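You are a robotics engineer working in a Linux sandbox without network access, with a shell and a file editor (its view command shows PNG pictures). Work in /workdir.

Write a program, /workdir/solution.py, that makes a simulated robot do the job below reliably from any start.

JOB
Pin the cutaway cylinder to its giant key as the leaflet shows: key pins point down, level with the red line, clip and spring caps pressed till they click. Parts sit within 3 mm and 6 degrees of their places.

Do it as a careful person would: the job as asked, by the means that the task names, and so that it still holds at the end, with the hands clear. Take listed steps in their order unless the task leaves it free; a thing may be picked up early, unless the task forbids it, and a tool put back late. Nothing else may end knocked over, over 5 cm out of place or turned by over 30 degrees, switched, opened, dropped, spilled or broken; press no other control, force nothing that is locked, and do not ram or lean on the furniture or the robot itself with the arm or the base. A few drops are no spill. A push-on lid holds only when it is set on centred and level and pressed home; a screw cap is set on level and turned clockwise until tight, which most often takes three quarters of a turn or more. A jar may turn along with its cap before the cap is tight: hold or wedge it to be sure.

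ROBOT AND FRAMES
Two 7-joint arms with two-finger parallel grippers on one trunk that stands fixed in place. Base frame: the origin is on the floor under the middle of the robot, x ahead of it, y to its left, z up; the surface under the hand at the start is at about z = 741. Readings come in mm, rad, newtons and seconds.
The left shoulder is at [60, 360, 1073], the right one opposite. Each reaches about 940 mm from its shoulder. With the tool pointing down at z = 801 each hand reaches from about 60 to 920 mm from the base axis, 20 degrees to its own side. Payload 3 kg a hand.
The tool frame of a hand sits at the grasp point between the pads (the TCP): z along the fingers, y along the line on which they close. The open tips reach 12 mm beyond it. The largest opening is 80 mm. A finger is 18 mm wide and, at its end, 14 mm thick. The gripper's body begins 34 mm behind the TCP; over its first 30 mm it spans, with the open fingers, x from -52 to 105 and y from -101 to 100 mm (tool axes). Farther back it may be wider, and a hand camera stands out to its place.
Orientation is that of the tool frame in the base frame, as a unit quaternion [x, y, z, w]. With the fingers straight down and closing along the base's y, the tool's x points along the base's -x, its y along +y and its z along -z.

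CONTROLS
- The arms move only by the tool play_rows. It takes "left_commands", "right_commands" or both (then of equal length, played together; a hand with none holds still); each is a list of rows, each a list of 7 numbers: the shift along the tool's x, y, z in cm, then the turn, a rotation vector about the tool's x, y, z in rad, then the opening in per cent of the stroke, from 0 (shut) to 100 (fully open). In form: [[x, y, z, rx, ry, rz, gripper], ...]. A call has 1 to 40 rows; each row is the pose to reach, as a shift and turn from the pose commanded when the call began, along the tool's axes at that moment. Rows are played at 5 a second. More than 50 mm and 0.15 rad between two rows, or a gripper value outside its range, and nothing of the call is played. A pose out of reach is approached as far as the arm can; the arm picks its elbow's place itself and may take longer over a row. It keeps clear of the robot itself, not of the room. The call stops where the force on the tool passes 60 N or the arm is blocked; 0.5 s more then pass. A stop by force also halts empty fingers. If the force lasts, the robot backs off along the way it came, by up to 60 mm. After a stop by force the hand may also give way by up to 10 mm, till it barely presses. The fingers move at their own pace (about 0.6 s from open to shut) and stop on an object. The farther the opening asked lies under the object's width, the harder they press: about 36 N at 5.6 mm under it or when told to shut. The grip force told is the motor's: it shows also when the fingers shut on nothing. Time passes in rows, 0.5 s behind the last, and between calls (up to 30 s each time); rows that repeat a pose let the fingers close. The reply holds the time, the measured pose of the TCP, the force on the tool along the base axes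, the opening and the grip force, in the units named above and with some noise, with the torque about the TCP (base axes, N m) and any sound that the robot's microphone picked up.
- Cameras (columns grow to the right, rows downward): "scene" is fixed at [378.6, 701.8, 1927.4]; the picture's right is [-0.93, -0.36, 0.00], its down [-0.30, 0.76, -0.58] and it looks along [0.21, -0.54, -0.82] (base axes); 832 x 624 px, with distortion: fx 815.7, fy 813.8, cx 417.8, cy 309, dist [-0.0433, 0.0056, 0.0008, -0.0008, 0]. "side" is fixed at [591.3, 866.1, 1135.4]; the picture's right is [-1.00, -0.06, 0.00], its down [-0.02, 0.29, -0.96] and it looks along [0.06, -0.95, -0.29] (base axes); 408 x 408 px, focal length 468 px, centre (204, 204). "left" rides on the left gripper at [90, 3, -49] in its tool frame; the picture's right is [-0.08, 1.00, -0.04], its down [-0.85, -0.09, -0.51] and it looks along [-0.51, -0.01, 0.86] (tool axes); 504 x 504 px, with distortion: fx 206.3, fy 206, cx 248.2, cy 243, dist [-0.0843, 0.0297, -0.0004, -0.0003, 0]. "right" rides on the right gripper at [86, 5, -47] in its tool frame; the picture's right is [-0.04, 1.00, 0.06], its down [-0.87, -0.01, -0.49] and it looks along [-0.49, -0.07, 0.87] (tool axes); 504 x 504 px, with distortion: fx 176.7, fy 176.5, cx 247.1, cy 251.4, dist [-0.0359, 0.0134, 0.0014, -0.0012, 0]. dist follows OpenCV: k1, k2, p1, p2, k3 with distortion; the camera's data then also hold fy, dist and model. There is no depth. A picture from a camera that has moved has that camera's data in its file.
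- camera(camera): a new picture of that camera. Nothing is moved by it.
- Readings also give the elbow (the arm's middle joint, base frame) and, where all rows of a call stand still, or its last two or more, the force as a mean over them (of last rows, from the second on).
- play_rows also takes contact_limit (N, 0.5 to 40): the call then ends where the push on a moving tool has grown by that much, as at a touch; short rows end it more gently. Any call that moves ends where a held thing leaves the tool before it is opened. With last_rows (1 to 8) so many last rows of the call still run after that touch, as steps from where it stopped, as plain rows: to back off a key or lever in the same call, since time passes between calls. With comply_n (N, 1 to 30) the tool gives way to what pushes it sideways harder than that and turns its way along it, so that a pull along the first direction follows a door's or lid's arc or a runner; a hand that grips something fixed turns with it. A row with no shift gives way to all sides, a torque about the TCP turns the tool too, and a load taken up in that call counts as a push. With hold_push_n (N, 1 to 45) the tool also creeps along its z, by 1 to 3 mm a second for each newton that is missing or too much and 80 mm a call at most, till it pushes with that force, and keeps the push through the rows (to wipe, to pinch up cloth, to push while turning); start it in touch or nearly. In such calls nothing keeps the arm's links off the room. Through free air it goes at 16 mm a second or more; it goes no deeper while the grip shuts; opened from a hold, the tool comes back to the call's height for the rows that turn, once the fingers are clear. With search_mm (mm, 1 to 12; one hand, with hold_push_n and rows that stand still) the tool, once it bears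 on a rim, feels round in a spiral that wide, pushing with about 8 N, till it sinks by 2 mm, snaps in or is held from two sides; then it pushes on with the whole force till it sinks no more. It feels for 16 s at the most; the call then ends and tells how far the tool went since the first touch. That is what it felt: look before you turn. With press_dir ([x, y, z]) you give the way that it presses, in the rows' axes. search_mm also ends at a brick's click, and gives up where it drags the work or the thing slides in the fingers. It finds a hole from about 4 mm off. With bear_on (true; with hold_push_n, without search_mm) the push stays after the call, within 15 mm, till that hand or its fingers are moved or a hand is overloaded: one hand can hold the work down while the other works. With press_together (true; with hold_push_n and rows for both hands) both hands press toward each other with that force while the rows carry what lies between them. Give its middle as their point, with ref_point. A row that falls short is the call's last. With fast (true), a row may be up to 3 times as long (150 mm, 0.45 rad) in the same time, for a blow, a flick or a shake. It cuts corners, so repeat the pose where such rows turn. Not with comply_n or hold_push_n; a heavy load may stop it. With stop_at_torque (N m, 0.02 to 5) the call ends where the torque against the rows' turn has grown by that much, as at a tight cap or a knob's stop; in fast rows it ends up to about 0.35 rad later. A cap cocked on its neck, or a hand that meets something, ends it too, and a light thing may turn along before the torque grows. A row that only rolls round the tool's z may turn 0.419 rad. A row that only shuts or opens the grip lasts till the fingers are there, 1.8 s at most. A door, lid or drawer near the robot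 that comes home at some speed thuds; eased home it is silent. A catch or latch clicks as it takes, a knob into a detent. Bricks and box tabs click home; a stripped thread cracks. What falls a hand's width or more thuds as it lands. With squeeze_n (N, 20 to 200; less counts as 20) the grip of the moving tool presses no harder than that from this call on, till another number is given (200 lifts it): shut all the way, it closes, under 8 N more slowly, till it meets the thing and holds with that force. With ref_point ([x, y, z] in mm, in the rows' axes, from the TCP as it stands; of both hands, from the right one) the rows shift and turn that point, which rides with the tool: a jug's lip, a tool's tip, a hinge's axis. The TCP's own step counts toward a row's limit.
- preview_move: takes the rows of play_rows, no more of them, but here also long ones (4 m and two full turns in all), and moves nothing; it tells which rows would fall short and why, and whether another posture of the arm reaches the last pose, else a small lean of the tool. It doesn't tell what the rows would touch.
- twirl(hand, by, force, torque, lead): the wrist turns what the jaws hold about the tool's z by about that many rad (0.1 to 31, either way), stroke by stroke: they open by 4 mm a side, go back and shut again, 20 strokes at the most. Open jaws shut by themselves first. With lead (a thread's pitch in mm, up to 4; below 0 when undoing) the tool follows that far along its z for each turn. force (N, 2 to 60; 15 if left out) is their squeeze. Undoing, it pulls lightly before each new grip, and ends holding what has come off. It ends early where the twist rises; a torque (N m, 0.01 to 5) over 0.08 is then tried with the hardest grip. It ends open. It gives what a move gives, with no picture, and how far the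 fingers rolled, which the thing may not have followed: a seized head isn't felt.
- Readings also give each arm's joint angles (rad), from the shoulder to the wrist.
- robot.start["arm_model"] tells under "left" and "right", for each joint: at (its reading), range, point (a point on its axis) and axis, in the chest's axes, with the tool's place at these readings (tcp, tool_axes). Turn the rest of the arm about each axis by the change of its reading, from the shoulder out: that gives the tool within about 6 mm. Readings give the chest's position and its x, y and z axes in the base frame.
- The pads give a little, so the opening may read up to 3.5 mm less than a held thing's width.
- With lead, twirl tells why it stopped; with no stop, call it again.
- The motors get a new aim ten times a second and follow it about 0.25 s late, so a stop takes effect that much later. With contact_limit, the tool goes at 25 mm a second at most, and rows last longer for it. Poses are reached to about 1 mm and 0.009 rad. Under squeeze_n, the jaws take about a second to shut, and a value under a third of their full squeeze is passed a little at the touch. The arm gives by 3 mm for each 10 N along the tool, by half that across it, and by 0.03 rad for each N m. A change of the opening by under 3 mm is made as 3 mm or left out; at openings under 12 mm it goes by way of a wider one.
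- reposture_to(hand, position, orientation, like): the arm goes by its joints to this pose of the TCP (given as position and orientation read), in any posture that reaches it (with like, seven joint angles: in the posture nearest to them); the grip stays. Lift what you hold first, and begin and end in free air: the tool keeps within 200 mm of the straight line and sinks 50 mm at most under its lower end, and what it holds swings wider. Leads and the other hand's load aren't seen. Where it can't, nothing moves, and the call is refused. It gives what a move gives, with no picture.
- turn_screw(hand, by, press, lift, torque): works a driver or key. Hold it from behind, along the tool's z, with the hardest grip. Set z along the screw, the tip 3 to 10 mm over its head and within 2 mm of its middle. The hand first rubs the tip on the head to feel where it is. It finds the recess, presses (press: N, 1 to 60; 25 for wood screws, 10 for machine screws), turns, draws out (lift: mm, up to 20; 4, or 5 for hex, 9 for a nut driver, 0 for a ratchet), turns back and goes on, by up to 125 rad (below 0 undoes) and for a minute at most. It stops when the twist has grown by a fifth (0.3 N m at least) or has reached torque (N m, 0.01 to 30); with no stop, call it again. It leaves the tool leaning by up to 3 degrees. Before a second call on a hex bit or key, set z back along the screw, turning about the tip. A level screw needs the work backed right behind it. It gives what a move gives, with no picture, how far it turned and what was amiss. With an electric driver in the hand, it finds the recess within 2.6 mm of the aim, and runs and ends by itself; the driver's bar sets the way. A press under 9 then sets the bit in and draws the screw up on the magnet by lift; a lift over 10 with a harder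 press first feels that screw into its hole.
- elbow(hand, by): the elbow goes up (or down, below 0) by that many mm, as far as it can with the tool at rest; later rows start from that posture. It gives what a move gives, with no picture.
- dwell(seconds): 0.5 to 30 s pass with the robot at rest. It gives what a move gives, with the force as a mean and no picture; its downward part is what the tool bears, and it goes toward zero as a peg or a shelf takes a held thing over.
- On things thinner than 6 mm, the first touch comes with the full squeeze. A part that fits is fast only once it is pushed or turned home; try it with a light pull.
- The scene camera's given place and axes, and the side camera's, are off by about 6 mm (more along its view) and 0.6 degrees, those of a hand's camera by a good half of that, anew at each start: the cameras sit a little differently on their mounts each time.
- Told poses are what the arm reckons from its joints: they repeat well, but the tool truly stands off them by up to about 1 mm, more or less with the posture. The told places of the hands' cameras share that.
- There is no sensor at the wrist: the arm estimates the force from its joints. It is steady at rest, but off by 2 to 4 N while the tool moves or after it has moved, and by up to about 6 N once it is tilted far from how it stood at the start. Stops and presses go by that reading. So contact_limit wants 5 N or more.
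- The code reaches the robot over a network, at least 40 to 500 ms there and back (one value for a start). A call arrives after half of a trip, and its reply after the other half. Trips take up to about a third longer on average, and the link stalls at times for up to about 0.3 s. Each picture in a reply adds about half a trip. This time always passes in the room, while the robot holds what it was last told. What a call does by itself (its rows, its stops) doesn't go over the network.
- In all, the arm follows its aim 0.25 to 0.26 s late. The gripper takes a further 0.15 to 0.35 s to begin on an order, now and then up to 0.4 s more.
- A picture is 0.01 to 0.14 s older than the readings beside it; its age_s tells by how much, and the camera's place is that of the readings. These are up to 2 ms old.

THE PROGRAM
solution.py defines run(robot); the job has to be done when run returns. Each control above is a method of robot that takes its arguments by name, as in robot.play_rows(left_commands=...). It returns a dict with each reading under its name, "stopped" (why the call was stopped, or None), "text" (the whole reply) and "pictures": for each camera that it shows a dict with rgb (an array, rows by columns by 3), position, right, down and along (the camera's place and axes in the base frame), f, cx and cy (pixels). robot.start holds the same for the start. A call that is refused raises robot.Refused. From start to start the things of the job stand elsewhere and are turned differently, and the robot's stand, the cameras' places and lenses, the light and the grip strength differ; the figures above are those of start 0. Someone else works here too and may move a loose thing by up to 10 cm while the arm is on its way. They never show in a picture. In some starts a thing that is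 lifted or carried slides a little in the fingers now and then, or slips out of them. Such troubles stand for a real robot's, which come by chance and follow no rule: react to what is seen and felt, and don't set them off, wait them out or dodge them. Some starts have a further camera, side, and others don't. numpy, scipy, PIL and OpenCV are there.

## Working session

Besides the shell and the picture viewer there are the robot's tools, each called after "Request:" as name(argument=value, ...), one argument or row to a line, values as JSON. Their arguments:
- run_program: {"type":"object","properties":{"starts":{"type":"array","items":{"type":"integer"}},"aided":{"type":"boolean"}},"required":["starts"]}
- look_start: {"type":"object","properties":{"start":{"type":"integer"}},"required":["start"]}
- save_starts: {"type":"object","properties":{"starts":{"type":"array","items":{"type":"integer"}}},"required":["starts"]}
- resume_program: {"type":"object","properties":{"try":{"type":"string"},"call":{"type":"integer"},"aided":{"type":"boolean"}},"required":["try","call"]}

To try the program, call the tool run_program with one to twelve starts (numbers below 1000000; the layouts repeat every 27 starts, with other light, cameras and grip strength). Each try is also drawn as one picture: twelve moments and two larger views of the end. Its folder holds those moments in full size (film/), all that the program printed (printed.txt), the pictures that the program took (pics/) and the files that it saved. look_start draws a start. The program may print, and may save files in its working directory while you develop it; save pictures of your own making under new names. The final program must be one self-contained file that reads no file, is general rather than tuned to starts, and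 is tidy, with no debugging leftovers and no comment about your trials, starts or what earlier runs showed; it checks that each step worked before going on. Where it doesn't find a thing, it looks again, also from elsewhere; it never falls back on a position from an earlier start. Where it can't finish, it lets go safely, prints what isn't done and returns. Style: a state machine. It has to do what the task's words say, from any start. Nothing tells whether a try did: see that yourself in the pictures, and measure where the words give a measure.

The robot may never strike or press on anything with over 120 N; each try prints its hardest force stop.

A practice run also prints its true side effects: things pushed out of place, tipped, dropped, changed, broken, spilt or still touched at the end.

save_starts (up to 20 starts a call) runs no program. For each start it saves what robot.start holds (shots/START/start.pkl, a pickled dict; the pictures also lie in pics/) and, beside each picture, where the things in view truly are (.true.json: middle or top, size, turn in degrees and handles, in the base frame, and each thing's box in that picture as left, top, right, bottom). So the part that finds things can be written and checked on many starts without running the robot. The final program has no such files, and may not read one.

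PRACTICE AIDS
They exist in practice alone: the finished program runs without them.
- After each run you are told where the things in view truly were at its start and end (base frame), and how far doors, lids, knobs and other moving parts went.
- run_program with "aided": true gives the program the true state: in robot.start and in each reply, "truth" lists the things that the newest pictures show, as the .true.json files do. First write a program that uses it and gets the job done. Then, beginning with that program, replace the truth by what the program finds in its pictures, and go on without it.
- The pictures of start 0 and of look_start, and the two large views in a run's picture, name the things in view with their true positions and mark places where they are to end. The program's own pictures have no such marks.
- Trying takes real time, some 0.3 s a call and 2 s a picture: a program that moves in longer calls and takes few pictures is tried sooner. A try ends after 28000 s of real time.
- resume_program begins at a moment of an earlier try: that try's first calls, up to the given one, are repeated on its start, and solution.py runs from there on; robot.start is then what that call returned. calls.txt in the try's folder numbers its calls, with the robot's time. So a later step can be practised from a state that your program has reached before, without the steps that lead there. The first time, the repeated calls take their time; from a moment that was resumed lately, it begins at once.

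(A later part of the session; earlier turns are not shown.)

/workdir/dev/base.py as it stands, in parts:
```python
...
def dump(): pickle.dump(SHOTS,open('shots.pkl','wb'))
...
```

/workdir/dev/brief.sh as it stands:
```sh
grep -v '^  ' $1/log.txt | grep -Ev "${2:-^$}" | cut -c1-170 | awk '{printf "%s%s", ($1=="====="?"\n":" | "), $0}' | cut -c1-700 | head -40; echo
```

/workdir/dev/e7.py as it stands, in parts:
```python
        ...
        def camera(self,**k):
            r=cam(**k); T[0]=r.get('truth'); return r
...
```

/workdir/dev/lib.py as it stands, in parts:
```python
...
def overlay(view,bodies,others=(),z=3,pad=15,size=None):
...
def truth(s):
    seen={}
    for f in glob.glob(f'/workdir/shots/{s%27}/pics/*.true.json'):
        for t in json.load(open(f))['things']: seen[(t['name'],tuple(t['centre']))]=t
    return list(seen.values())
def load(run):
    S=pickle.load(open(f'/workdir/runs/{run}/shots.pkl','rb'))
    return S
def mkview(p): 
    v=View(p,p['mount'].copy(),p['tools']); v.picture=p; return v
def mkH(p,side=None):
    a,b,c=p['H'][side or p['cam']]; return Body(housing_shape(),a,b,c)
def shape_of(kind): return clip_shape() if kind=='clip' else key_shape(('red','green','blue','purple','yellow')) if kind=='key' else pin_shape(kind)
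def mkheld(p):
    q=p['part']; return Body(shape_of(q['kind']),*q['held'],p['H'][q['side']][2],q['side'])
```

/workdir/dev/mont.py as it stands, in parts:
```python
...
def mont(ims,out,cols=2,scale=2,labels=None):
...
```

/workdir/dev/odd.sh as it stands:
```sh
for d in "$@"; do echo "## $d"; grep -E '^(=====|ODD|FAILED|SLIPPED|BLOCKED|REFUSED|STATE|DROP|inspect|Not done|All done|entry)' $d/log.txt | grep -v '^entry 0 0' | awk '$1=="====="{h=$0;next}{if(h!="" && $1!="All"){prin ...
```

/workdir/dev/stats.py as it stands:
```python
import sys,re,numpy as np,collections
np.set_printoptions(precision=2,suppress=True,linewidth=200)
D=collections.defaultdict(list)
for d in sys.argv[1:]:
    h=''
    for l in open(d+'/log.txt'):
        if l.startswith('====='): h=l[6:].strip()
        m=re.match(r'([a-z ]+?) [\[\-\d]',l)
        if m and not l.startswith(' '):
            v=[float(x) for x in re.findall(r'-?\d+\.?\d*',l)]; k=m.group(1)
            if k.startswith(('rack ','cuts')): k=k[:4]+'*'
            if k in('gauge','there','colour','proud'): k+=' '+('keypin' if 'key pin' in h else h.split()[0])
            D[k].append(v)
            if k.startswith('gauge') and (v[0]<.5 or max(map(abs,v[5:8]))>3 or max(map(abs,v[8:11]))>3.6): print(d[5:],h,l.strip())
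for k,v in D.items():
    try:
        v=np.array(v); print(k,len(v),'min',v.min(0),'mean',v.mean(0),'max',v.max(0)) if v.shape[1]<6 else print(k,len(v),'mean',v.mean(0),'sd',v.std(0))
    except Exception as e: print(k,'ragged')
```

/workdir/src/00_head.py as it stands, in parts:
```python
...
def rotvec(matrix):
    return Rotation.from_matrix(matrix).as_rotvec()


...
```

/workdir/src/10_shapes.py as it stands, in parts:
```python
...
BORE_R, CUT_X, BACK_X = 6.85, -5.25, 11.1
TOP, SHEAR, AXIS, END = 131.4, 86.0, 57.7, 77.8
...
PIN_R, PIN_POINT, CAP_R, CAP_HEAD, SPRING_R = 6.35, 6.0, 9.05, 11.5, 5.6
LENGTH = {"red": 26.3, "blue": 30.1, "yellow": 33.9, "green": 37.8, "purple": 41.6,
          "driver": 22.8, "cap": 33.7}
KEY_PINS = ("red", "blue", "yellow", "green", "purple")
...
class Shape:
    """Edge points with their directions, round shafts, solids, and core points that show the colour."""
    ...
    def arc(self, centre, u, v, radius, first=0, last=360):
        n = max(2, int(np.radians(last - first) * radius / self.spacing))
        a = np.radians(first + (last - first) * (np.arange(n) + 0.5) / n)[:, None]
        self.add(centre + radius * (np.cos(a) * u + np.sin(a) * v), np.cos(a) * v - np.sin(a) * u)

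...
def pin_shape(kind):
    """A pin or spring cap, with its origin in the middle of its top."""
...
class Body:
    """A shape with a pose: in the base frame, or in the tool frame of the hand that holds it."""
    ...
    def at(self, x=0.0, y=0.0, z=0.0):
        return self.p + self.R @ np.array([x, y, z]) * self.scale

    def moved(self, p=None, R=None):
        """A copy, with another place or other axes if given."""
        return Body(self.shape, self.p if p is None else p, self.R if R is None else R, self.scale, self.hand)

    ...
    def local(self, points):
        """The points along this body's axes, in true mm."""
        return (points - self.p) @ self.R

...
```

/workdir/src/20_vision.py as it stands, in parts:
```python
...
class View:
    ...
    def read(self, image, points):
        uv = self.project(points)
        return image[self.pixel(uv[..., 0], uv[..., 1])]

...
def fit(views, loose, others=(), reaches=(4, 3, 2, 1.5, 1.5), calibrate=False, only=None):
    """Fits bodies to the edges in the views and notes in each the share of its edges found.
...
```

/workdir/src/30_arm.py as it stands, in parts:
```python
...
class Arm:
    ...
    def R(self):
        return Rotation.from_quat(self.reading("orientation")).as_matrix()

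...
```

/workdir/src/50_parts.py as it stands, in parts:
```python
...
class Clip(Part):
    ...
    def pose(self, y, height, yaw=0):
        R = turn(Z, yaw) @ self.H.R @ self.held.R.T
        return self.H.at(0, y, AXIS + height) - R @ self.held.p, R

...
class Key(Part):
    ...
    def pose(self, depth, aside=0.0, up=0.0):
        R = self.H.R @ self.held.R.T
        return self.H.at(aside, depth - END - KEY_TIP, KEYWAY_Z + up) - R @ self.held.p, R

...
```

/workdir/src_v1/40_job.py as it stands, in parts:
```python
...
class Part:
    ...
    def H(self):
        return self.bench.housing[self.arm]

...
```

```bash
cd /workdir && N=30 sh dev/odd.sh runs/017_*; tail -n1 runs/017_*/log.txt | cut -c1-200; python3 dev/stats.py runs/017_* | cut -c1-260
```

```text
## runs/017_start108
===== spring cap left 25.0 call 428 shot 83
  ODD right [-104.18 -9.96 192.32] [0.17 0.03 -26.00] right hand out of reach, approached as far as the arm can: row 3 (row 3: the arm would meet the other arm; short by 26.0 
  entry -1 0 [-0.82 -0.19 -4.86]
===== spring cap left 0.0 call 463 shot 87
  ODD right [-104.27 -35.77 197.62] [-0.17 -0.70 -20.70] right hand out of reach, approached as far as the arm can: row 3 (row 3: the arm would meet the other arm; short by 21
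===== spring cap left -25.0 call 493 shot 91
  ODD right [-104.60 -59.69 198.72] [-0.44 0.12 -19.60] right hand out of reach, approached as far as the arm can: row 3 (row 3: the arm would meet the other arm; short by 20.
  entry -1 0 [-0.94 -0.00 0.76]
  entry 0 -1 [0.56 -0.61 0.86]
  entry 0 1 [0.54 2.26 1.26]
  entry 1 0 [1.35 0.21 1.06]
  entry -1 1 [-0.45 1.09 0.96]
  entry 1 -1 [1.39 -1.98 1.06]
  entry 1 1 [1.33 0.79 1.16]
  entry -1 -1 [-1.07 -0.85 0.56]
  entry -2 0 [-2.19 0.00 -5.74]
  ODD right [-104.38 -85.49 204.92] [-0.32 -0.57 -13.40] right hand out of reach, approached as far as the arm can: row 3 (row 3: the arm would meet the other arm; short by 13
  All done.
## runs/017_start109
  All done.
## runs/017_start110
===== spring cap left 50.0 call 386 shot 79
  entry -1 0 [-0.96 0.05 -4.86]
===== spring cap left 25.0 call 422 shot 83
  ODD right [-104.62 -10.89 195.42] [-0.55 -0.72 -23.40] right hand out of reach, approached as far as the arm can: row 3 (row 3: the arm would meet the other arm; short by 24
===== spring cap left 0.0 call 453 shot 87
  ODD right [-104.14 -34.69 201.02] [0.00 0.07 -17.80] right hand out of reach, approached as far as the arm can: row 3 (row 3: the arm would meet the other arm; short by 18.0
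  entry -1 0 [-0.83 -0.26 -5.09]
===== spring cap left -25.0 call 488 shot 91
  ODD right [-104.42 -59.82 204.02] [-0.45 0.08 -14.80] right hand out of reach, approached as far as the arm can: row 3 (row 3: the arm would meet the other arm; short by 14.
  entry -1 0 [-1.35 -0.34 -5.44]
  ODD right [-103.51 -84.60 210.02] [0.10 0.39 -8.80] right hand out of reach, approached as far as the arm can: row 3 (row 3: the arm would meet the other arm; short by 9.0 m
  All done.
## runs/017_start111
===== driver pin left -25.0 call 309 shot 67
  ODD left [18.99 210.06 179.14] [33.06 234.34 0.25] stopped in row 9 (left hand): the held thing left the tool; the commanded pose is now the measured one
  SLIPPED align  call 321
  STATE review call 321 shot 68
  FAILED review call 321 shot 68
  STATE seek call 321 shot 68
  inspect [25.28 291.98 15.91] 0.50 0.39 [23.62 293.59 19.10] [0.83 0.08 0.56]
  inspect [106.25 309.63 7.00] 0.68 0.55 [110.41 311.62 5.93] [-0.82 -0.57 0.06]
  FAILED plan call 350 shot 77
  STATE gather call 350 shot 77
  FAILED gather call 350 shot 77
  STATE seek call 350 shot 77
  ODD left [94.79 325.31 181.64] [16.81 26.31 -0.38] left hand out of reach, approached as far as the arm can: row 1 (row 1: the arm is stretched; short by 3.0 mm and 0.052 ra
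  ODD left [91.40 324.90 177.64] [13.41 26.11 68.05] left hand out of reach, approached as far as the arm can: row 2 (row 2: the arm is stretched; short by 5.0 mm and 0.105 ra
  ODD left [68.28 339.31 245.14] [-8.79 41.91 63.12]
  ODD left [78.15 369.57 181.64] [-28.09 70.50 3.67] left hand out of reach, approached as far as the arm can: row 18 (row 18: the arm is stretched; short by 4.0 mm and 0.105 
  ODD left [81.73 396.14 265.94] [-22.89 96.80 87.97]
  inspect [110.41 311.62 5.93] 0.50 0.00 [110.41 311.62 5.93] [-0.82 -0.57 0.06]
  ODD left [66.25 272.67 225.54] [35.32 55.38 -4.46]
  inspect [18.21 224.64 21.90] 0.70 0.33 [22.64 232.76 19.37] [0.04 1.00 0.04]
  inspect [106.25 312.67 7.00] 0.68 0.52 [110.56 312.06 5.48] [-0.78 -0.63 -0.02]
  FAILED plan call 394 shot 87
  STATE gather call 394 shot 87
  FAILED gather call 394 shot 87
  STATE seek call 394 shot 87
  ODD left [94.88 328.72 180.74] [16.93 29.28 -1.26] left hand out of reach, approached as far as the arm can: row 1 (row 1: the arm is stretched; short by 2.0 mm and 0.052 ra
  ODD left [93.09 328.41 180.14] [15.13 29.08 70.55] left hand out of reach, approached as far as the arm can: row 1 (row 1: the arm is stretched; short by 3.0 mm and 0.052 ra
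  ODD left [69.21 342.08 247.24] [-7.87 44.18 65.24]
  ODD left [75.42 373.21 181.64] [-30.77 73.88 3.66] left hand out of reach, approached as far as the arm can: row 18 (row 18: the arm is stretched; short by 5.0 mm and 0.105 
  ODD left [78.98 400.08 262.94] [-25.57 100.48 84.96]
==> runs/017_start108/log.txt <==
All done.

==> runs/017_start109/log.txt <==
All done.

==> runs/017_start110/log.txt <==
All done.

==> runs/017_start111/log.txt <==
Not done: driver pin, driver pin, spring cap, spring cap, spring cap, spring cap, spring cap.
017_start108 yellow key pin right -50.0 call 122 shot 35 gauge 0.76 0.88 [-0.36 -0.25 0.00] [1.73 0.01 0.06] [-0.00 3.89 -0.00]
017_start110 spring cap right -50.0 call 355 shot 75 gauge 0.71 0.65 [0.01 -0.14 0.55] [-0.40 -0.03 1.36] [-0.00 3.72 -0.00]
housing 8 min [0.66] mean [0.7] max [0.77]
calib 8 mean [761.94 -13.   739.24  -2.98   1.01   0.87   0.99   0.59  -1.24  -1.48] sd [15.49 17.82  2.34  1.5   0.02  0.03  0.02  2.07  1.52  4.28]
rack 12 min [0.59 0.59 0.43 0.56 0.37] mean [0.67 0.66 0.64 0.69 0.55] max [0.76 0.75 0.77 0.75 0.74]
rack* 12 min [   0.72  -60.54 -271.82   14.1    -0.23] mean [ 0.8  16.82 74.65 18.04 -0.01] max [  0.85  85.85 248.13  21.91   0.26]
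clip 4 min [  0.6    0.74 110.96 219.24  30.34] mean [  0.63   0.78 111.16 219.53  31.  ] max [  0.67   0.81 111.43 219.97  31.89]
gauge clip 4 mean [ 0.83  0.82 -0.24  0.34  0.26 -1.96 -0.07  0.79 -0.   -0.39  0.  ] sd [0.06 0.07 0.12 0.13 0.1  0.39 0.04 0.22 0.   0.35 0.01]
clip height 4 min [21.82] mean [22.15] max [22.61]
proud clip 5 min [  0.49 -11.6    2.4   16.2 ] mean [ 2.88 -6.78  3.04 25.9 ] max [11.09 -3.6   4.3  57.3 ]
clip seat 4 mean [ 0.81 -0.15 81.85 58.5   0.    0.02  0.  ] sd [0.1  0.24 1.36 1.18 0.   0.28 0.  ]
key 4 mean [   0.56    0.76  -79.78 -313.86   36.04   -0.21   -0.21   -0.39] sd [0.03 0.04 0.59 1.16 0.65 0.14 0.12 0.18]
cuts* 4 min [0.53 0.61] mean [0.54 0.64] max [0.56 0.68]
gauge key 4 mean [ 0.77  0.77  0.45  0.27  0.18 -0.   -1.36 -0.08  0.33  0.01  0.01] sd [0.02 0.04 0.42 0.03 0.1  0.03 0.32 0.32 0.22 0.01 0.01]
key depth 8 min [69.56] mean [106.62] max [143.59]
key seat 4 min [ 0.59  0.   -0.97  0.54] mean [ 0.73  0.   -0.53  1.05] max [ 0.84  0.01 -0.31  1.37]
grip 54 mean [266.65  15.75  79.34  35.01  -4.46   5.33  25.2   10.34] sd [103.35  58.72 251.18   4.72  16.07   4.01   2.42   1.85]
there keypin 20 min [0.66] mean [0.77] max [0.85]
gauge keypin 20 mean [ 0.83  0.84 -0.23 -0.03  0.22  0.83 -0.    0.57 -0.    1.71  0.  ] sd [0.07 0.08 0.19 0.18 0.28 0.49 0.02 0.56 0.   0.82 0.  ]
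entry 66 min [ -2.    -1.    -2.19  -1.98 -11.84] mean [-0.09  0.   -0.05 -0.   -5.79] max [1.   1.   1.39 2.26 1.26]
deep 53 min [-25.81 -25.89] mean [-15.44 -15.35] max [-7.48 -7.88]
colour keypin 20 min [0.07] mean [0.15] max [0.25]
there driver 19 min [0.53] mean [0.75] max [0.89]
gauge driver 18 mean [ 0.77  0.78 -0.2  -0.11  0.38  0.51  0.02  0.65  0.    1.07  0.  ] sd [0.06 0.06 0.21 0.22 0.19 0.46 0.03 0.37 0.   0.64 0.  ]
colour driver 18 min [0.08] mean [0.14] max [0.19]
there spring 15 min [0.79] mean [0.83] max [0.87]
gauge spring 15 mean [ 0.78  0.76 -0.28 -0.02  0.16  0.76  0.01  0.85  0.    2.55  0.  ] sd [0.05 0.07 0.15 0.21 0.22 0.87 0.05 0.36 0.01 1.01 0.  ]
proud spring 15 min [-0.06 -6.9  -2.9  13.2 ] mean [ 0.41 -3.39  0.19 18.89] max [ 0.66 -0.7   2.1  29.8 ]
cap seat 15 min [0.4] mean [0.64] max [0.74]
inspect 33 mean [ 58.93 162.82  15.     0.59   0.34  61.13 164.31  14.62  -0.25  -0.17   0.29] sd [ 57.69 236.92   8.67   0.08   0.17  58.31 235.12   9.16   0.62   0.56   0.35]
```

```bash
cd /workdir && grep -h '^entry' runs/014_*/log.txt | awk '{print $2,$3}' | sort | uniq -c; grep -h -A12 '^===== spring' runs/014_start10[0-3]/log.txt | grep -E '^(gauge|=====)' | head -12 | cut -c1-150;  grep -n -A28 'def gauge' src_v1/*.py | cut -d- -f3- | cut -c1-150 | head -50; sh dev/brief.sh runs/017_start108 '^(there|deep|proud|cap seat)' | tail -7 | cut -c1-330
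```

```text
      2 -1 0
      1 0 -1
    109 0 0
      1 0 1
      1 1 0
===== spring cap right -50.0 call 288 shot 69
===== spring cap right -25.0 call 313 shot 73
===== spring cap right 0.0 call 340 shot 77
===== spring cap right 25.0 call 368 shot 81
===== spring cap left 50.0 call 395 shot 85
===== spring cap right -50.0 call 291 shot 69
===== spring cap right -25.0 call 315 shot 73
===== spring cap right 0.0 call 339 shot 77
===== spring cap right 25.0 call 365 shot 81
===== spring cap left 50.0 call 390 shot 85
===== spring cap left 50.0 call 399 shot 86
===== spring cap right -50.0 call 292 shot 69
src_v1/40_job.py:133:    def gauge(self, place, yaw, lean, across):
        """Measures with both cameras how the part sits in the fingers, which close along its axis across.

        Gives the cylinder as these pictures show it, or None if they don't show the part.
        """
        views = [self.bench.look_from(self.watcher, place, yaw, lean), self.bench.look(self.arm)]
        views[0].slack = 1.5
        H, held = Body(self.H.shape, self.H.p, self.H.R, self.H.scale), self.held
        placed = [q.body for q in self.bench.parts if q is not self]
        before = held.p, held.R
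        fit(views, {H: (0.4, 0.4, 0.4, 0, 0, 0.1), held: (*(1.5 - 1.4 * across), *(0.05 + 2 * across))}, placed)
        note("gauge", (held.support, H.support, (H.p - self.H.p) @ H.R, (held.p - before[0]) @ before[1],
                       np.degrees(rotvec(before[1].T @ held.R))))
        return H

    def push_home(self, top, R):
        """Presses with the shut fingertips till the part clicks; top is where its top belongs."""
        arm, home = self.arm, top - low_corner(R)
        arm.opening = 0
        arm.move((np.r_[home[:2], arm.aim[2]], R), home + 14 * Z, step=15, rest=2)
        arm.move(home + 5 * Z, step=3, contact_limit=10)
        for _ in range(6):
            arm.move(arm.aim - 7 * Z + arm.force * [0.15, 0.15, 0], step=1, rest=2, touching=True)
            if (arm.clicked and arm.force[2] > 12) or arm.force[2] > 46 or arm.p[2] < home[2] - 4:
                break
        proud = note("proud", (arm.p[2] - home[2], arm.force))[0]
        arm.move(home + 25 * Z, step=10)
        return arm.clicked and abs(proud) < 2.8

===== driver pin left 25.0 call 345 shot 71 | grip 228 [25.67 204.11 26.83] -0.00 3.00 23.70 11.64 | gauge 0.73 0.79 [-0.32 0.05 0.21] [0.14 0.03 0.12] [0.00 1.49 0.00] | entry 0 0 [-0.02 0.16 -4.62] | colour 0.09
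===== spring cap right -50.0 call 368 shot 75 | grip 352 [85.72 -359.27 37.92] 0.00 3.00 29.10 11.64 | gauge 0.81 0.82 [-0.07 -0.38 0.13] [1.97 0.00 0.36] [0.00 2.80 0.00] | entry 0 0 [0.90 0.40 -5.19]
===== spring cap left 50.0 call 398 shot 79 | grip 302 [-59.82 160.85 37.71] -13.00 3.00 29.10 11.51 | gauge 0.78 0.65 [-0.61 0.24 0.28] [0.17 0.10 0.46] [0.01 2.58 0.00] | entry 0 0 [-0.39 -0.27 -5.45]
===== spring cap left 25.0 call 428 shot 83 | ODD right [-104.18 -9.96 192.32] [0.17 0.03 -26.00] right hand out of reach, approached as far as the arm can: row 3 (row 3: the arm would meet the other arm; short by 26 | grip 398 [-59.64 204.49 37.71] -0.00 3.00 29.10 11.64 | gauge 0.86 0.81 [-0.50 0.15 -0.09] [-0.21 0.05 1.29] [0
===== spring cap left 0.0 call 463 shot 87 | ODD right [-104.27 -35.77 197.62] [-0.17 -0.70 -20.70] right hand out of reach, approached as far as the arm can: row 3 (row 3: the arm would meet the other arm; short by | grip 382 [25.50 291.38 38.00] -0.00 3.00 29.10 11.64 | gauge 0.82 0.86 [-0.39 0.29 -0.11] [2.29 -0.06 0.12] [-0.
===== spring cap left -25.0 call 493 shot 91 | ODD right [-104.60 -59.69 198.72] [-0.44 0.12 -19.60] right hand out of reach, approached as far as the arm can: row 3 (row 3: the arm would meet the other arm; short by  | grip 396 [25.42 335.02 38.00] -0.00 3.00 29.10 11.64 | gauge 0.82 0.80 [-0.28 0.15 -0.23] [0.08 -0.05 0.97] [-
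```

```bash
cd /workdir && cat dev/mont.py dev/lib.py | head -80; cat dev/drops.py | head -50
```

```text
import sys,pickle,numpy as np
from PIL import Image, ImageDraw
def mont(ims,out,cols=2,scale=2,labels=None):
    ims=[Image.fromarray(i) if isinstance(i,np.ndarray) else i for i in ims]
    ims=[i.resize((int(i.width*scale),int(i.height*scale)),Image.BICUBIC) for i in ims]
    w=max(i.width for i in ims);h=max(i.height for i in ims)
    W=Image.new('RGB',(w*min(cols,len(ims)),h*((len(ims)+cols-1)//cols)))
    for k,i in enumerate(ims):
        W.paste(i,(w*(k%cols),h*(k//cols)))
        if labels: ImageDraw.Draw(W).text((w*(k%cols)+3,h*(k//cols)+3),str(labels[k]),fill=(255,255,0))
    W.save(out)
if __name__=='__main__':
    S=pickle.load(open(sys.argv[1]+'/shots.pkl','rb'))
    idx=eval(sys.argv[2]); cols=int(sys.argv[3]); sc=float(sys.argv[4])
    ims=[S[i]['rgb'][::-1,::-1][60:] if S[i]['cam'] in('left','right') else S[i]['rgb'] for i in idx]
    if len(sys.argv)>5:
        x0,y0,x1,y1=eval(sys.argv[5]); ims=[i[y0:y1,x0:x1] for i in ims]
    mont([np.ascontiguousarray(i) for i in ims],'v/m.png',cols,sc,[f"{i} {S[i]['tag']}" for i in idx])
import sys,glob,pickle,json,time
sys.path.insert(0,'/workdir/dev')
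for f in sorted(glob.glob('/workdir/src/*.py')): exec(compile(open(f).read(),f,'exec'))
from mont import mont
from PIL import Image, ImageDraw
np.set_printoptions(precision=2,suppress=True,linewidth=200)
def tool_of(p,start):
    cam=p['cam'];q=start['pictures'][cam]
    M=lambda p:np.array([p['right'],p['down'],p['along']]).T
    T=M(p)@M(q).T; u,_,vt=np.linalg.svd(T);T=u@vt
    return {cam:(p['position']+T@(np.array(start[cam+'_position'])-q['position']),T@Rotation.from_quat(start[cam+'_orientation']).as_matrix(),80.)}
def overlay(view,bodies,others=(),z=3,pad=15,size=None):
    pts=[]
    for b in bodies:
        P,W=view.edges(b); P=P[view.sees(P,[*bodies,*others],b)]; pts.append(view.project(P))
    pts=np.vstack(pts)
    if not len(pts): return Image.new('RGB',(50,50))
    lo=np.maximum(pts.min(0).astype(int)-pad,0);hi=pts.max(0).astype(int)+pad
    im=np.clip(view.rgb[lo[1]:hi[1],lo[0]:hi[0]]*1.3,0,255).astype(np.uint8)
    if size: z=min(size[0]/im.shape[1],size[1]/im.shape[0])
    im=Image.fromarray(cv2.resize(im,None,fx=z,fy=z,interpolation=cv2.INTER_CUBIC));d=ImageDraw.Draw(im)
    for u,v in (pts-lo+.5)*z-.5: d.rectangle([round(u-.5),round(v-.5),round(u+.5),round(v+.5)],fill=(0,255,255))
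    return im.rotate(180) if view.rgb.shape[0]==584 else im
def ortho(view,o,eu,ev,ur,vr,res=5,grid=10,gain=1.3):
    import geo
    class C: rgb=view.rgb; proj=staticmethod(view.project)
    return geo.ortho(C,o,eu,ev,ur,vr,res,grid,gain)
def truth(s):
    seen={}
    for f in glob.glob(f'/workdir/shots/{s%27}/pics/*.true.json'):
        for t in json.load(open(f))['things']: seen[(t['name'],tuple(t['centre']))]=t
    return list(seen.values())
def load(run):
    S=pickle.load(open(f'/workdir/runs/{run}/shots.pkl','rb'))
    return S
def mkview(p): 
    v=View(p,p['mount'].copy(),p['tools']); v.picture=p; return v
def mkH(p,side=None):
    a,b,c=p['H'][side or p['cam']]; return Body(housing_shape(),a,b,c)
def shape_of(kind): return clip_shape() if kind=='clip' else key_shape(('red','green','blue','purple','yellow')) if kind=='key' else pin_shape(kind)
def mkheld(p):
    q=p['part']; return Body(shape_of(q['kind']),*q['held'],p['H'][q['side']][2],q['side'])
exec(open('/workdir/dev/lib.py').read())
def drops(run):
    S=load(run); out=[]; last={}
    tags=[]
    for p in S:
        if p['tag'] not in tags: tags.append(p['tag'])
    for side in ('left','right'): last[side]=[p for p in S if p['tag']=='ref' and p['cam']==side]
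    racks=[p['racks'] for p in S if 'racks' in p][0]
    for t in tags:
        if t.startswith('over'):
            o=[p for p in S if p['tag']==t]; side=o[0]['cam']
            if len(o)<3: continue
            out.append(dict(run=run,n=int(t[4:]),ref=last[side],over=o,close=[p for p in S if p['tag']=='close'+t[4:]],truth=o[-1].get('dropped'),kind=o[0]['part']['kind'],racks=racks))
            last[side]=o
    return out
RUNS=[f'015_start{s}' for s in (0,1,2,3,5,6,12,14)]
def crop(view,c,r=32,size=110):
    uv=view.project(np.array([c]))[0]; k=r*view.K[0,0]/((c-view.eye)@view.axes[:,2])
    im=cv2.getRectSubPix(np.clip(view.rgb*1.3,0,255).astype(np.uint8),(int(2*k),int(2*k)),tuple(map(float,uv)))
    return Image.fromarray(cv2.resize(im,(size,size),interpolation=cv2.INTER_CUBIC)).rotate(180)
```

```bash
cd /workdir && python3 - <<'E'
exec(open('dev/lib.py').read())
print([t for t in truth(0) if t['name']=='spring cap'][0])
S=load('017_start108')
ims=[]
for i in (84,92):
    vs=[mkview(S[i]),mkview(S[i+1])]; vs[0].slack=1.5
    held=mkheld(S[i+1]); H=mkH(S[i+1]); h0=held.moved()
    placed=[Body(shape_of(k),p,R,H.scale) for k,p,R in S[i]['parts']]
    fit(vs,{held:(1.5,.1,1.5,.05,2.05,.05),H:(.4,.4,.4,0,0,.1)},placed)
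    print(S[i]['tag'],h0.local(held.p),np.degrees(rotvec(h0.R.T@held.R)),vs[0].play,vs[1].play)
    for v in vs:
        near=Body(Shape(1.5),H.p,H.R,H.scale); near.shape.arc((0,S[i]['part']['bore'],TOP),X,Y,BORE_R,-125,125)
        ims.append(overlay(v,[held,near],pad=25,size=(480,480)))
mont(ims,'v/m.png',2,1)
E
grep -h -A40 '^===== spring' runs/014_start10[0-5]/log.txt | grep -E '^(gauge)' | awk '{print $7,$8,$9,$11}' | tr '\n' ';' | cut -c1-900; grep -n 'lean' src_v1/40_job.py | sed -n 1,40p | cut -c1-170 | tail -22
```

```text
{'name': 'spring cap', 'centre': [690.0, 177.0, 761.0], 'size': [18.0, 18.0, 34.0], 'yaw': -91.0, 'tilt': 0, 'foot_top_z': [745.0, 778.0], 'box': [230, 247, 238, 257]}
look_from/gauge/align [-0.21  0.05  1.29] [0.01 2.9  0.  ] [-2.48 -0.7  -0.89  0.    0.01 -0.01] [-0.06  0.03  0.01 -0.   -0.    0.  ]
look_from/gauge/align [ 0.08 -0.05  0.97] [-0.01  3.01 -0.  ] [-2.47 -0.24 -0.04  0.    0.01 -0.  ] [ 0.14  0.03 -0.01 -0.    0.    0.  ]
[-0.01 0.11 1.20] -0.78;[1.73 -0.02 0.55] 1.91;[1.14 -0.10 1.17] 2.45;[1.16 -0.05 0.68] 1.70;[1.31 0.01 0.57] 2.85;[1.39 0.02 0.86] 2.20;[1.09 -0.08 0.35] 2.24;[0.28 -0.06 0.36] 1.68;[1.44 -0.01 0.07] 2.12;[1.58 -0.02 0.49] 2.80;[1.44 0.04 0.70] 2.77;[1.04 0.07 0.52] 2.56;[-0.39 -0.00 1.45] 3.81;[0.38 -0.08 1.57] 3.48;[1.72 0.09 0.56] 2.24;[1.23 0.01 0.46] 2.57;[1.86 0.11 0.10] 2.32;[-0.15 -0.10 1.06] 2.40;[-0.24 -0.04 1.11] 3.19;[1.94 -0.04 0.53] 3.14;[2.20 0.02 0.34] 2.91;[1.18 -0.05 1.55] 2.91;[2.17 -0.03 0.12] 2.92;[1.09 -0.09 0.62] 1.97;
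26:    def look_from(self, arm, place, yaw, lean):
29:        R = attitude(H.yaw + yaw, lean)
62:        views = [self.look_from(arm, (x, k * y, z), -k * yaw, lean) for x, y, z, yaw, lean in (
133:    def gauge(self, place, yaw, lean, across):
138:        views = [self.bench.look_from(self.watcher, place, yaw, lean), self.bench.look(self.arm)]
337:        """The least lean that reaches both the part and its bore, and a turn that clears its neighbours."""
340:        lean = next((a for a in range(3, 36) if max(arm.stretch(bore, attitude(H.yaw - arm.sign * 60, a - 3)),
342:        p = top - Z * (min(9, top[2] - self.rack.p[2] - 0.3) + low_corner(attitude(0, lean))[2])
347:        R = max((attitude(self.rack.yaw - arm.sign * a, lean) for a in (0, 13, -13, 35, 50, 60, 70)), key=merit)
348:        note("grasp", (lean, Body(None, p, R).yaw - H.yaw, merit(R)))
408:        attitudes = [attitude(self.H.yaw - self.arm.sign * 60, lean) for lean in range(5, 40)]
```

View /workdir/v/m.png

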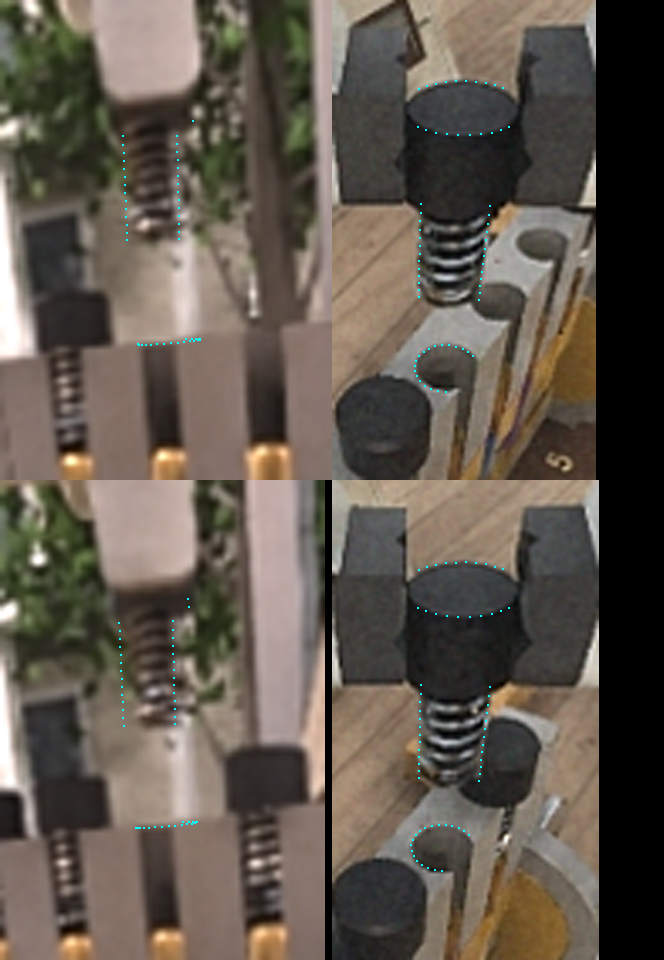

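```bash
cd /workdir && cat > dev/t7.py <<'E'
exec(open('/workdir/dev/lib.py').read())
import os
def cases(runs):
    out=[]
    for run in runs:
        S=load(run); L=open(f'/workdir/runs/{run}/log.txt').read().split('=====')[1:]
        for blk in L:
            ent=[l for l in blk.split('\n') if l.startswith('entry')]
            if not ent: continue
            s0=int(blk.split('\n')[0].split()[-1])
            i=[k for k in range(s0,min(s0+4,len(S))) if 'look_from/gauge' in S[k]['tag']]
            if not i: continue
            v=[float(x) for x in re.findall(r'-?\d+\.?\d*',ent[-1])]
            out.append((run,S[i[0]],S[i[0]+1],v))
    return out
def capshape(rim=True,ring=None,sr=5.6,sil=True):
    s=pin_shape('cap')
    if rim: s.arc(-(CAP_HEAD-0.2)*Z,X,Y,CAP_R-0.1)
    if ring: s.arc(-(LENGTH['cap']-ring[0])*Z,X,Y,ring[1])
    s.shafts[1]=(s.shafts[1][0],s.shafts[1][1],sr,sr)
    if not sil: s.shafts.pop()
    return s
def refit(a,b,fr,shape=None):
    vs=[mkview(a),mkview(b)]; vs[0].slack=1.5
    held=mkheld(b); H=mkH(b); H0=H.moved(); h0=held.moved(); k=b['part']['kind']
    if shape and k=='cap': held.shape=shape
    placed=[Body(shape_of(k_),p,R,H.scale) for k_,p,R in a['parts']]
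    fit(vs,{held:fr,H:(.4,.4,.4,0,0,.1)},placed)
    p,R=h0.pose(vs[1]); bore=b['part']['bore']
    tip=(held.at(z=-LENGTH[k])-h0.at(z=-LENGTH[k]))@h0.R-(H.at(0,bore,TOP)-H0.at(0,bore,TOP))@R
    return tip,np.degrees(rotvec(h0.R.T@held.R))[1],held.support,vs,held
if __name__=='__main__':
  for run,a,b,v in cases(['017_start108','017_start109','017_start110']):
    if b['part']['kind']!='cap': continue
    t0,r0,*_=refit(a,b,(1.5,.1,1.5,.05,2.05,.05))
    o=[refit(a,b,fr,sh) for fr,sh in (((1.5,.1,1.5,.05,.1,.05),None),((.7,.1,.7,.05,.1,.05),capshape()),((.7,.1,.7,.05,.1,.05),capshape(ring=(.4,5.3))),((1.5,.1,1.5,.05,2,.05),capshape(ring=(.4,5.3))))]
    print(run[-3:],b['part']['side'][0],'feeler',v[0],'got',v[2],f'| old tip {t0[0]:.2f} rot {r0:.1f} implied {t0[0]-v[2]:.2f} |',' | '.join(f'{t[0]:.2f} {t[2]:.2f} r{r:.1f} s{s:.2f}' for t,r,s,*_ in o))
E
python3 dev/t7.py
```

```text
108 r feeler 0.0 got 0.9 | old tip 0.69 rot 2.8 implied -0.21 | 1.05 0.36 r-0.0 s0.76 | 1.08 0.24 r-0.0 s0.78 | 1.05 0.29 r-0.0 s0.72 | 1.26 0.31 r-0.6 s0.71
108 l feeler 0.0 got -0.39 | old tip -0.84 rot 2.6 implied -0.45 | 0.09 0.03 r0.0 s0.57 | 0.08 -0.03 r-0.0 s0.58 | -0.09 0.15 r0.0 s0.54 | -1.00 0.36 r2.3 s0.65
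108 l feeler -1.0 got -0.82 | old tip -1.53 rot 2.9 implied -0.71 | 1.47 0.40 r0.0 s0.76 | 1.21 0.51 r-0.0 s0.74 | 1.31 0.65 r-0.0 s0.69 | 2.01 0.69 r-2.5 s0.73
108 l feeler 0.0 got 0.22 | old tip 1.40 rot 2.3 implied 1.18 | 2.16 0.08 r-0.0 s0.73 | 1.86 0.09 r-0.0 s0.75 | 1.85 0.24 r-0.0 s0.67 | 2.95 0.29 r-3.0 s0.73
108 l feeler -2.0 got -2.19 | old tip -1.41 rot 3.0 implied 0.78 | -0.72 1.14 r0.0 s0.75 | -0.49 0.97 r0.0 s0.68 | -0.52 0.92 r0.0 s0.65 | -1.41 1.17 r2.8 s0.70
109 r feeler 0.0 got -0.08 | old tip 0.85 rot 1.5 implied 0.93 | 1.13 0.78 r0.0 s0.70 | 0.95 -0.10 r-0.0 s0.59 | 0.96 -0.18 r-0.0 s0.55 | 1.52 0.51 r-1.9 s0.57
109 r feeler 0.0 got 0.46 | old tip 1.00 rot -0.7 implied 0.54 | 0.85 0.86 r0.0 s0.81 | 0.83 -0.11 r0.0 s0.60 | 0.80 0.75 r-0.0 s0.58 | 0.99 0.84 r-0.9 s0.55
109 r feeler 0.0 got 0.16 | old tip 0.45 rot 2.4 implied 0.29 | 0.88 0.79 r0.0 s0.73 | 0.83 0.66 r-0.0 s0.59 | 0.77 0.74 r-0.0 s0.56 | 0.92 0.81 r-0.7 s0.58
109 r feeler 0.0 got -0.14 | old tip 0.34 rot 2.3 implied 0.48 | 0.74 0.58 r0.0 s0.74 | 0.74 0.40 r-0.0 s0.64 | 0.69 0.48 r-0.0 s0.59 | 0.29 0.54 r2.4 s0.63
109 l feeler 0.0 got -0.48 | old tip -0.06 rot 2.9 implied 0.42 | 0.77 0.29 r0.0 s0.67 | 0.56 0.51 r-0.0 s0.62 | 0.73 0.38 r-0.0 s0.60 | 1.23 0.33 r-1.9 s0.59
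110 r feeler 0.0 got -1.25 | old tip -2.44 rot 3.7 implied -1.19 | -0.04 0.06 r0.0 s0.73 | 0.07 -0.09 r-0.0 s0.68 | 0.23 -0.06 r-0.0 s0.61 | -2.52 0.82 r3.8 s0.58
110 l feeler -1.0 got -0.96 | old tip -2.20 rot 3.6 implied -1.24 | -0.49 0.45 r0.0 s0.64 | -0.11 0.29 r0.0 s0.62 | -0.10 0.28 r0.0 s0.58 | -1.75 0.62 r3.5 s0.62
110 l feeler 0.0 got -0.46 | old tip -1.28 rot 3.1 implied -0.82 | -0.32 0.30 r-0.0 s0.50 | -0.23 0.21 r-0.0 s0.57 | -0.23 0.19 r0.0 s0.54 | -1.51 0.47 r3.2 s0.56
110 l feeler -1.0 got -0.83 | old tip -1.40 rot 2.9 implied -0.57 | 0.76 0.09 r-0.0 s0.63 | 0.55 0.11 r-0.0 s0.60 | 0.32 0.38 r-0.0 s0.57 | -1.35 0.84 r2.8 s0.62
110 l feeler -1.0 got -1.35 | old tip -1.31 rot 2.9 implied 0.04 | -0.58 0.91 r0.0 s0.60 | 0.09 0.58 r-0.0 s0.57 | 0.06 0.64 r0.0 s0.54 | -0.98 0.87 r2.9 s0.53
```

```bash
cd /workdir && grep -n camera runs/017_start108/calls.txt | sed -n '84,95p' | cut -c1-100; cat > solution.py <<'E'
def run(robot):
    r = robot.camera(camera="left")
    print(r["left_position"], r["left_orientation"])
    for t in r["truth"]:
        if "cap" in t["name"] or "driver" in t["name"]: print(t)
E
```

```text
434:434 756.1 s camera
443:443 773.8 s camera
444:444 774.0 s camera
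463:463 803.9 s camera
469:469 815.6 s camera
478:478 833.8 s camera
479:479 834.1 s camera
493:493 857.6 s camera
499:499 870.1 s camera
508:508 888.6 s camera
509:509 888.8 s camera
564:564 963.5 s camera
```

Request:
resume_program(
  try="017_start108",
  call=509,
  aided=true,
)

```text
start 108: the program crashed; ended at 889 s after 1 calls; force stops 0; side effects: cy cap2 is still touched; picture: runs/018_start108/film.png
truly, at the start (base frame, mm): giant key middle [660.0, -253.0, 776.0], turned -91.0 degrees; red key pin middle [693.0, 307.0, 758.0], turned -91.0 degrees; driver pin middle [826.0, -216.0, 756.0], turned -91.0 degrees; green key pin middle [694.0, 351.0, 763.0], turned -91.0 degrees; driver pin middle [775.0, 175.0, 756.0], turned -91.0 degrees; blue key pin middle [777.0, 262.0, 760.0], turned -91.0 degrees; driver pin middle [827.0, -173.0, 756.0], turned -91.0 degrees; purple key pin middle [692.0, 264.0, 765.0], turned -91.0 degrees; driver pin middle [776.0, 218.0, 756.0], turned -91.0 degrees; yellow key pin middle [824.0, -303.0, 762.0], turned -91.0 degrees; driver pin middle [825.0, -260.0, 756.0], turned -91.0 degrees; spring cap middle [690.0, 177.0, 761.0], turned -91.0 degrees; spring cap middle [779.0, 349.0, 761.0], turned -91.0 degrees; spring cap middle [778.0, 305.0, 761.0], turned -91.0 degrees; spring cap middle [691.0, 220.0, 761.0], turned -91.0 degrees; spring cap middle [823.0, -347.0, 761.0], turned -91.0 degrees
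truly, at the end (base frame, mm): giant key middle [746.0, -19.0, 789.0], turned -91.0 degrees; red key pin middle [747.0, 63.0, 813.0], turned -148.0 degrees; driver pin middle [746.0, -10.0, 837.0], turned -40.0 degrees; green key pin middle [748.0, 39.0, 807.0], turned -149.0 degrees; driver pin middle [748.0, 64.0, 837.0], turned 158.0 degrees; blue key pin middle [746.0, 14.0, 811.0], turned -150.0 degrees; driver pin middle [746.0, 14.0, 837.0], turned -32.0 degrees; purple key pin middle [746.0, -10.0, 805.0], turned -145.0 degrees; driver pin middle [748.0, 39.0, 837.0], turned -150.0 degrees; yellow key pin middle [746.0, -35.0, 809.0], turned -38.0 degrees; driver pin middle [745.0, -36.0, 837.0], turned -35.0 degrees; spring cap middle [748.0, 64.0, 866.0], turned -151.0 degrees; spring cap middle [747.0, -12.0, 906.0], turned -152.0 degrees; spring cap middle [747.0, 14.0, 866.0], turned -144.0 degrees; spring cap middle [747.0, 39.0, 866.0], turned -148.0 degrees; spring cap middle [746.0, -35.0, 866.0], turned -34.0 degrees
Traceback (most recent call last):
  File "solution.py", line 3, in run
    print(r["left_position"], r["left_orientation"])
          ~^^^^^^^^^^^^^^^^^
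KeyError: 'left_position'
```

```bash
cd /workdir && cat > solution.py <<'E'
def run(robot):
    r = robot.camera(camera="left")
    for t in r["truth"]:
        if "cap" in t["name"] or "driver" in t["name"]: print(t)
    r = robot.dwell(seconds=0.5)
    print(r["left_position"], r["left_orientation"])
E
```

```text
(no output)
```

Request:
resume_program(
  try="017_start108",
  call=509,
  aided=true,
)

```text
start 108: the program ran to its end; ended at 890 s after 2 calls; force stops 0; side effects: cy cap2 is still touched; picture: runs/019_start108/film.png
truly, at the start (base frame, mm): giant key middle [660.0, -253.0, 776.0], turned -91.0 degrees; red key pin middle [693.0, 307.0, 758.0], turned -91.0 degrees; driver pin middle [826.0, -216.0, 756.0], turned -91.0 degrees; green key pin middle [694.0, 351.0, 763.0], turned -91.0 degrees; driver pin middle [775.0, 175.0, 756.0], turned -91.0 degrees; blue key pin middle [777.0, 262.0, 760.0], turned -91.0 degrees; driver pin middle [827.0, -173.0, 756.0], turned -91.0 degrees; purple key pin middle [692.0, 264.0, 765.0], turned -91.0 degrees; driver pin middle [776.0, 218.0, 756.0], turned -91.0 degrees; yellow key pin middle [824.0, -303.0, 762.0], turned -91.0 degrees; driver pin middle [825.0, -260.0, 756.0], turned -91.0 degrees; spring cap middle [690.0, 177.0, 761.0], turned -91.0 degrees; spring cap middle [779.0, 349.0, 761.0], turned -91.0 degrees; spring cap middle [778.0, 305.0, 761.0], turned -91.0 degrees; spring cap middle [691.0, 220.0, 761.0], turned -91.0 degrees; spring cap middle [823.0, -347.0, 761.0], turned -91.0 degrees
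truly, at the end (base frame, mm): giant key middle [746.0, -19.0, 789.0], turned -91.0 degrees; red key pin middle [747.0, 63.0, 813.0], turned -148.0 degrees; driver pin middle [746.0, -10.0, 837.0], turned -40.0 degrees; green key pin middle [748.0, 39.0, 807.0], turned -149.0 degrees; driver pin middle [748.0, 64.0, 837.0], turned 158.0 degrees; blue key pin middle [746.0, 14.0, 811.0], turned -150.0 degrees; driver pin middle [746.0, 14.0, 837.0], turned -32.0 degrees; purple key pin middle [746.0, -10.0, 805.0], turned -145.0 degrees; driver pin middle [748.0, 39.0, 837.0], turned -150.0 degrees; yellow key pin middle [746.0, -35.0, 809.0], turned -38.0 degrees; driver pin middle [745.0, -36.0, 837.0], turned -35.0 degrees; spring cap middle [748.0, 64.0, 866.0], turned -151.0 degrees; spring cap middle [747.0, -12.0, 906.0], turned -152.0 degrees; spring cap middle [747.0, 14.0, 866.0], turned -144.0 degrees; spring cap middle [747.0, 39.0, 866.0], turned -148.0 degrees; spring cap middle [746.0, -35.0, 866.0], turned -34.0 degrees
{'name': 'driver pin', 'centre': [746.0, -10.0, 837.0], 'size': [13.0, 13.0, 23.0], 'yaw': -40.0, 'tilt': 0, 'foot_top_z': [826.0, 849.0]}
{'name': 'driver pin', 'centre': [748.0, 64.0, 837.0], 'size': [13.0, 13.0, 23.0], 'yaw': 158.0, 'tilt': 0, 'foot_top_z': [826.0, 849.0]}
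{'name': 'driver pin', 'centre': [746.0, 14.0, 837.0], 'size': [13.0, 13.0, 23.0], 'yaw': -32.0, 'tilt': 0, 'foot_top_z': [826.0, 849.0]}
{'name': 'driver pin', 'centre': [748.0, 39.0, 837.0], 'size': [13.0, 13.0, 23.0], 'yaw': -150.0, 'tilt': 0, 'foot_top_z': [826.0, 849.0]}
{'name': 'driver pin', 'centre': [745.0, -36.0, 837.0], 'size': [13.0, 13.0, 23.0], 'yaw': -35.0, 'tilt': 0, 'foot_top_z': [826.0, 849.0]}
{'name': 'spring cap', 'centre': [748.0, 64.0, 866.0], 'size': [18.0, 18.0, 34.0], 'yaw': -151.0, 'tilt': 0, 'foot_top_z': [850.0, 883.0]}
{'name': 'spring cap', 'centre': [747.0, -12.0, 906.0], 'size': [18.0, 18.0, 34.0], 'yaw': -152.0, 'tilt': 0, 'foot_top_z': [889.0, 923.0]}
{'name': 'spring cap', 'centre': [747.0, 14.0, 866.0], 'size': [18.0, 18.0, 34.0], 'yaw': -144.0, 'tilt': 0, 'foot_top_z': [850.0, 883.0]}
{'name': 'spring cap', 'centre': [747.0, 39.0, 866.0], 'size': [18.0, 18.0, 34.0], 'yaw': -148.0, 'tilt': 0, 'foot_top_z': [850.0, 883.0]}
{'name': 'spring cap', 'centre': [746.0, -35.0, 866.0], 'size': [18.0, 18.0, 34.0], 'yaw': -34.0, 'tilt': 0, 'foot_top_z': [850.0, 883.0]}
[746.6, -11.1, 924.2] [0.51, 0.86, -0.014, 0.021]
```

```bash
cd /workdir && cat > dev/t8.py <<'E'
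exec(open('/workdir/dev/t7.py').read().split("if __name__")[0])
C=cases([f'014_start{s}' for s in range(100,108)]+[f'017_start{s}' for s in range(108,112)])
V={'old':((1.5,.1,1.5,.05,2.05,.05),None),'rot0':((1.5,.1,1.5,.05,.1,.05),None),'z.15':((1,.1,.15,.05,.1,.05),None),'z.15rim':((1,.1,.15,.05,.1,.05),capshape()),'z.05':((1,.1,.05,.05,.1,.05),None),'x.2z.1':((.2,.1,.1,.05,.1,.05),None)}
out=[]
for run,a,b,v in C:
    r={k:refit(a,b,*x)[:3] for k,x in V.items()}
    out.append((run,b['part']['kind'],b['part']['side'],v,r))
pickle.dump(out,open('/tmp/t8.pkl','wb'))
for grp in (('cap',),('driver',),KEY_PINS):
    o=[x for x in out if x[1] in grp]; print(grp[0],len(o))
    for k in V:
        t=np.array([x[4][k][0] for x in o]); d=np.array([x[4][k][0][0]-(x[4]['old'][0][0]-x[3][0]) for x in o]); s=np.array([x[4][k][2] for x in o])
        print(f'  {k:8} tipx {t[:,0].mean():.2f}±{t[:,0].std():.2f} z {t[:,2].mean():.2f}±{t[:,2].std():.2f}  minus entry pos {d.mean():.2f}±{d.std():.2f} [{d.min():.1f},{d.max():.1f}] support {s.mean():.2f} min {s.min():.2f}')
for x in out:
    if x[3][0] or x[3][1]: print(x[0],x[1],x[2],x[3][:2],{k:round(r[0][0],1) for k,r in x[4].items()})
E
timeout 570 python3 dev/t8.py | sed 's/np.float64//g'
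```

```text
cap 49
  old      tipx -0.17±0.98 z 0.60±0.40  minus entry pos -0.14±0.40 [-2.0,0.0] support 0.78 min 0.56
  rot0     tipx 0.56±0.73 z 0.49±0.37  minus entry pos 0.58±0.66 [-1.3,2.4] support 0.68 min 0.49
  z.15     tipx 0.96±0.54 z 0.01±0.21  minus entry pos 0.99±0.66 [-0.1,2.9] support 0.65 min 0.48
  z.15rim  tipx 0.82±0.54 z -0.04±0.31  minus entry pos 0.85±0.57 [-0.3,2.8] support 0.61 min 0.37
  z.05     tipx 1.00±0.54 z -0.11±0.20  minus entry pos 1.02±0.67 [-0.1,2.9] support 0.63 min 0.35
  x.2z.1   tipx 0.44±0.25 z -0.09±0.24  minus entry pos 0.47±0.76 [-0.9,2.7] support 0.61 min 0.45
driver 53
  old      tipx 0.34±0.66 z 0.36±0.48  minus entry pos 0.00±0.00 [0.0,0.0] support 0.78 min 0.62
  rot0     tipx 0.43±0.63 z 0.48±0.46  minus entry pos 0.08±0.19 [-1.0,0.4] support 0.76 min 0.60
  z.15     tipx 0.89±0.56 z -0.00±0.28  minus entry pos 0.55±0.48 [-0.4,1.9] support 0.71 min 0.39
  z.15rim  tipx 0.89±0.56 z -0.00±0.28  minus entry pos 0.55±0.48 [-0.4,1.9] support 0.71 min 0.39
  z.05     tipx 0.96±0.59 z -0.09±0.27  minus entry pos 0.62±0.54 [-0.4,2.1] support 0.70 min 0.34
  x.2z.1   tipx 0.41±0.31 z -0.00±0.31  minus entry pos 0.06±0.52 [-1.9,1.0] support 0.67 min 0.43
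red 60
  old      tipx 0.20±0.72 z 0.39±0.44  minus entry pos 0.00±0.00 [0.0,0.0] support 0.82 min 0.67
  rot0     tipx 0.53±0.60 z 0.59±0.46  minus entry pos 0.33±0.30 [-0.8,0.9] support 0.76 min 0.62
  z.15     tipx 0.84±0.60 z 0.05±0.37  minus entry pos 0.64±0.48 [-0.8,2.4] support 0.69 min 0.38
  z.15rim  tipx 0.84±0.60 z 0.05±0.37  minus entry pos 0.64±0.48 [-0.8,2.4] support 0.69 min 0.38
  z.05     tipx 0.83±0.60 z -0.06±0.36  minus entry pos 0.63±0.47 [-0.8,2.1] support 0.67 min 0.36
  x.2z.1   tipx 0.34±0.24 z -0.06±0.36  minus entry pos 0.14±0.57 [-1.5,1.6] support 0.63 min 0.42
014_start103 cap left [0.0, -1.0] {'old': (-1.4), 'rot0': (1.1), 'z.15': (1.6), 'z.15rim': (-0.2), 'z.05': (1.5), 'x.2z.1': (0.9)}
014_start104 cap left [-1.0, 0.0] {'old': (-2.2), 'rot0': (-1.9), 'z.15': (0.7), 'z.15rim': (0.6), 'z.05': (1.2), 'x.2z.1': (0.3)}
017_start108 cap left [-1.0, 0.0] {'old': (-1.5), 'rot0': (1.5), 'z.15': (1.6), 'z.15rim': (1.4), 'z.05': (1.7), 'x.2z.1': (0.9)}
017_start108 cap left [-2.0, 0.0] {'old': (-1.4), 'rot0': (-0.7), 'z.15': (1.6), 'z.15rim': (0.3), 'z.05': (1.6), 'x.2z.1': (0.4)}
017_start110 cap left [-1.0, 0.0] {'old': (-2.2), 'rot0': (-0.5), 'z.15': (0.0), 'z.15rim': (0.1), 'z.05': (0.1), 'x.2z.1': (0.1)}
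017_start110 cap left [-1.0, 0.0] {'old': (-1.4), 'rot0': (0.8), 'z.15': (0.9), 'z.15rim': (0.8), 'z.05': (1.0), 'x.2z.1': (0.6)}
017_start110 cap left [-1.0, 0.0] {'old': (-1.3), 'rot0': (-0.6), 'z.15': (0.6), 'z.15rim': (0.6), 'z.05': (0.6), 'x.2z.1': (-0.0)}
```

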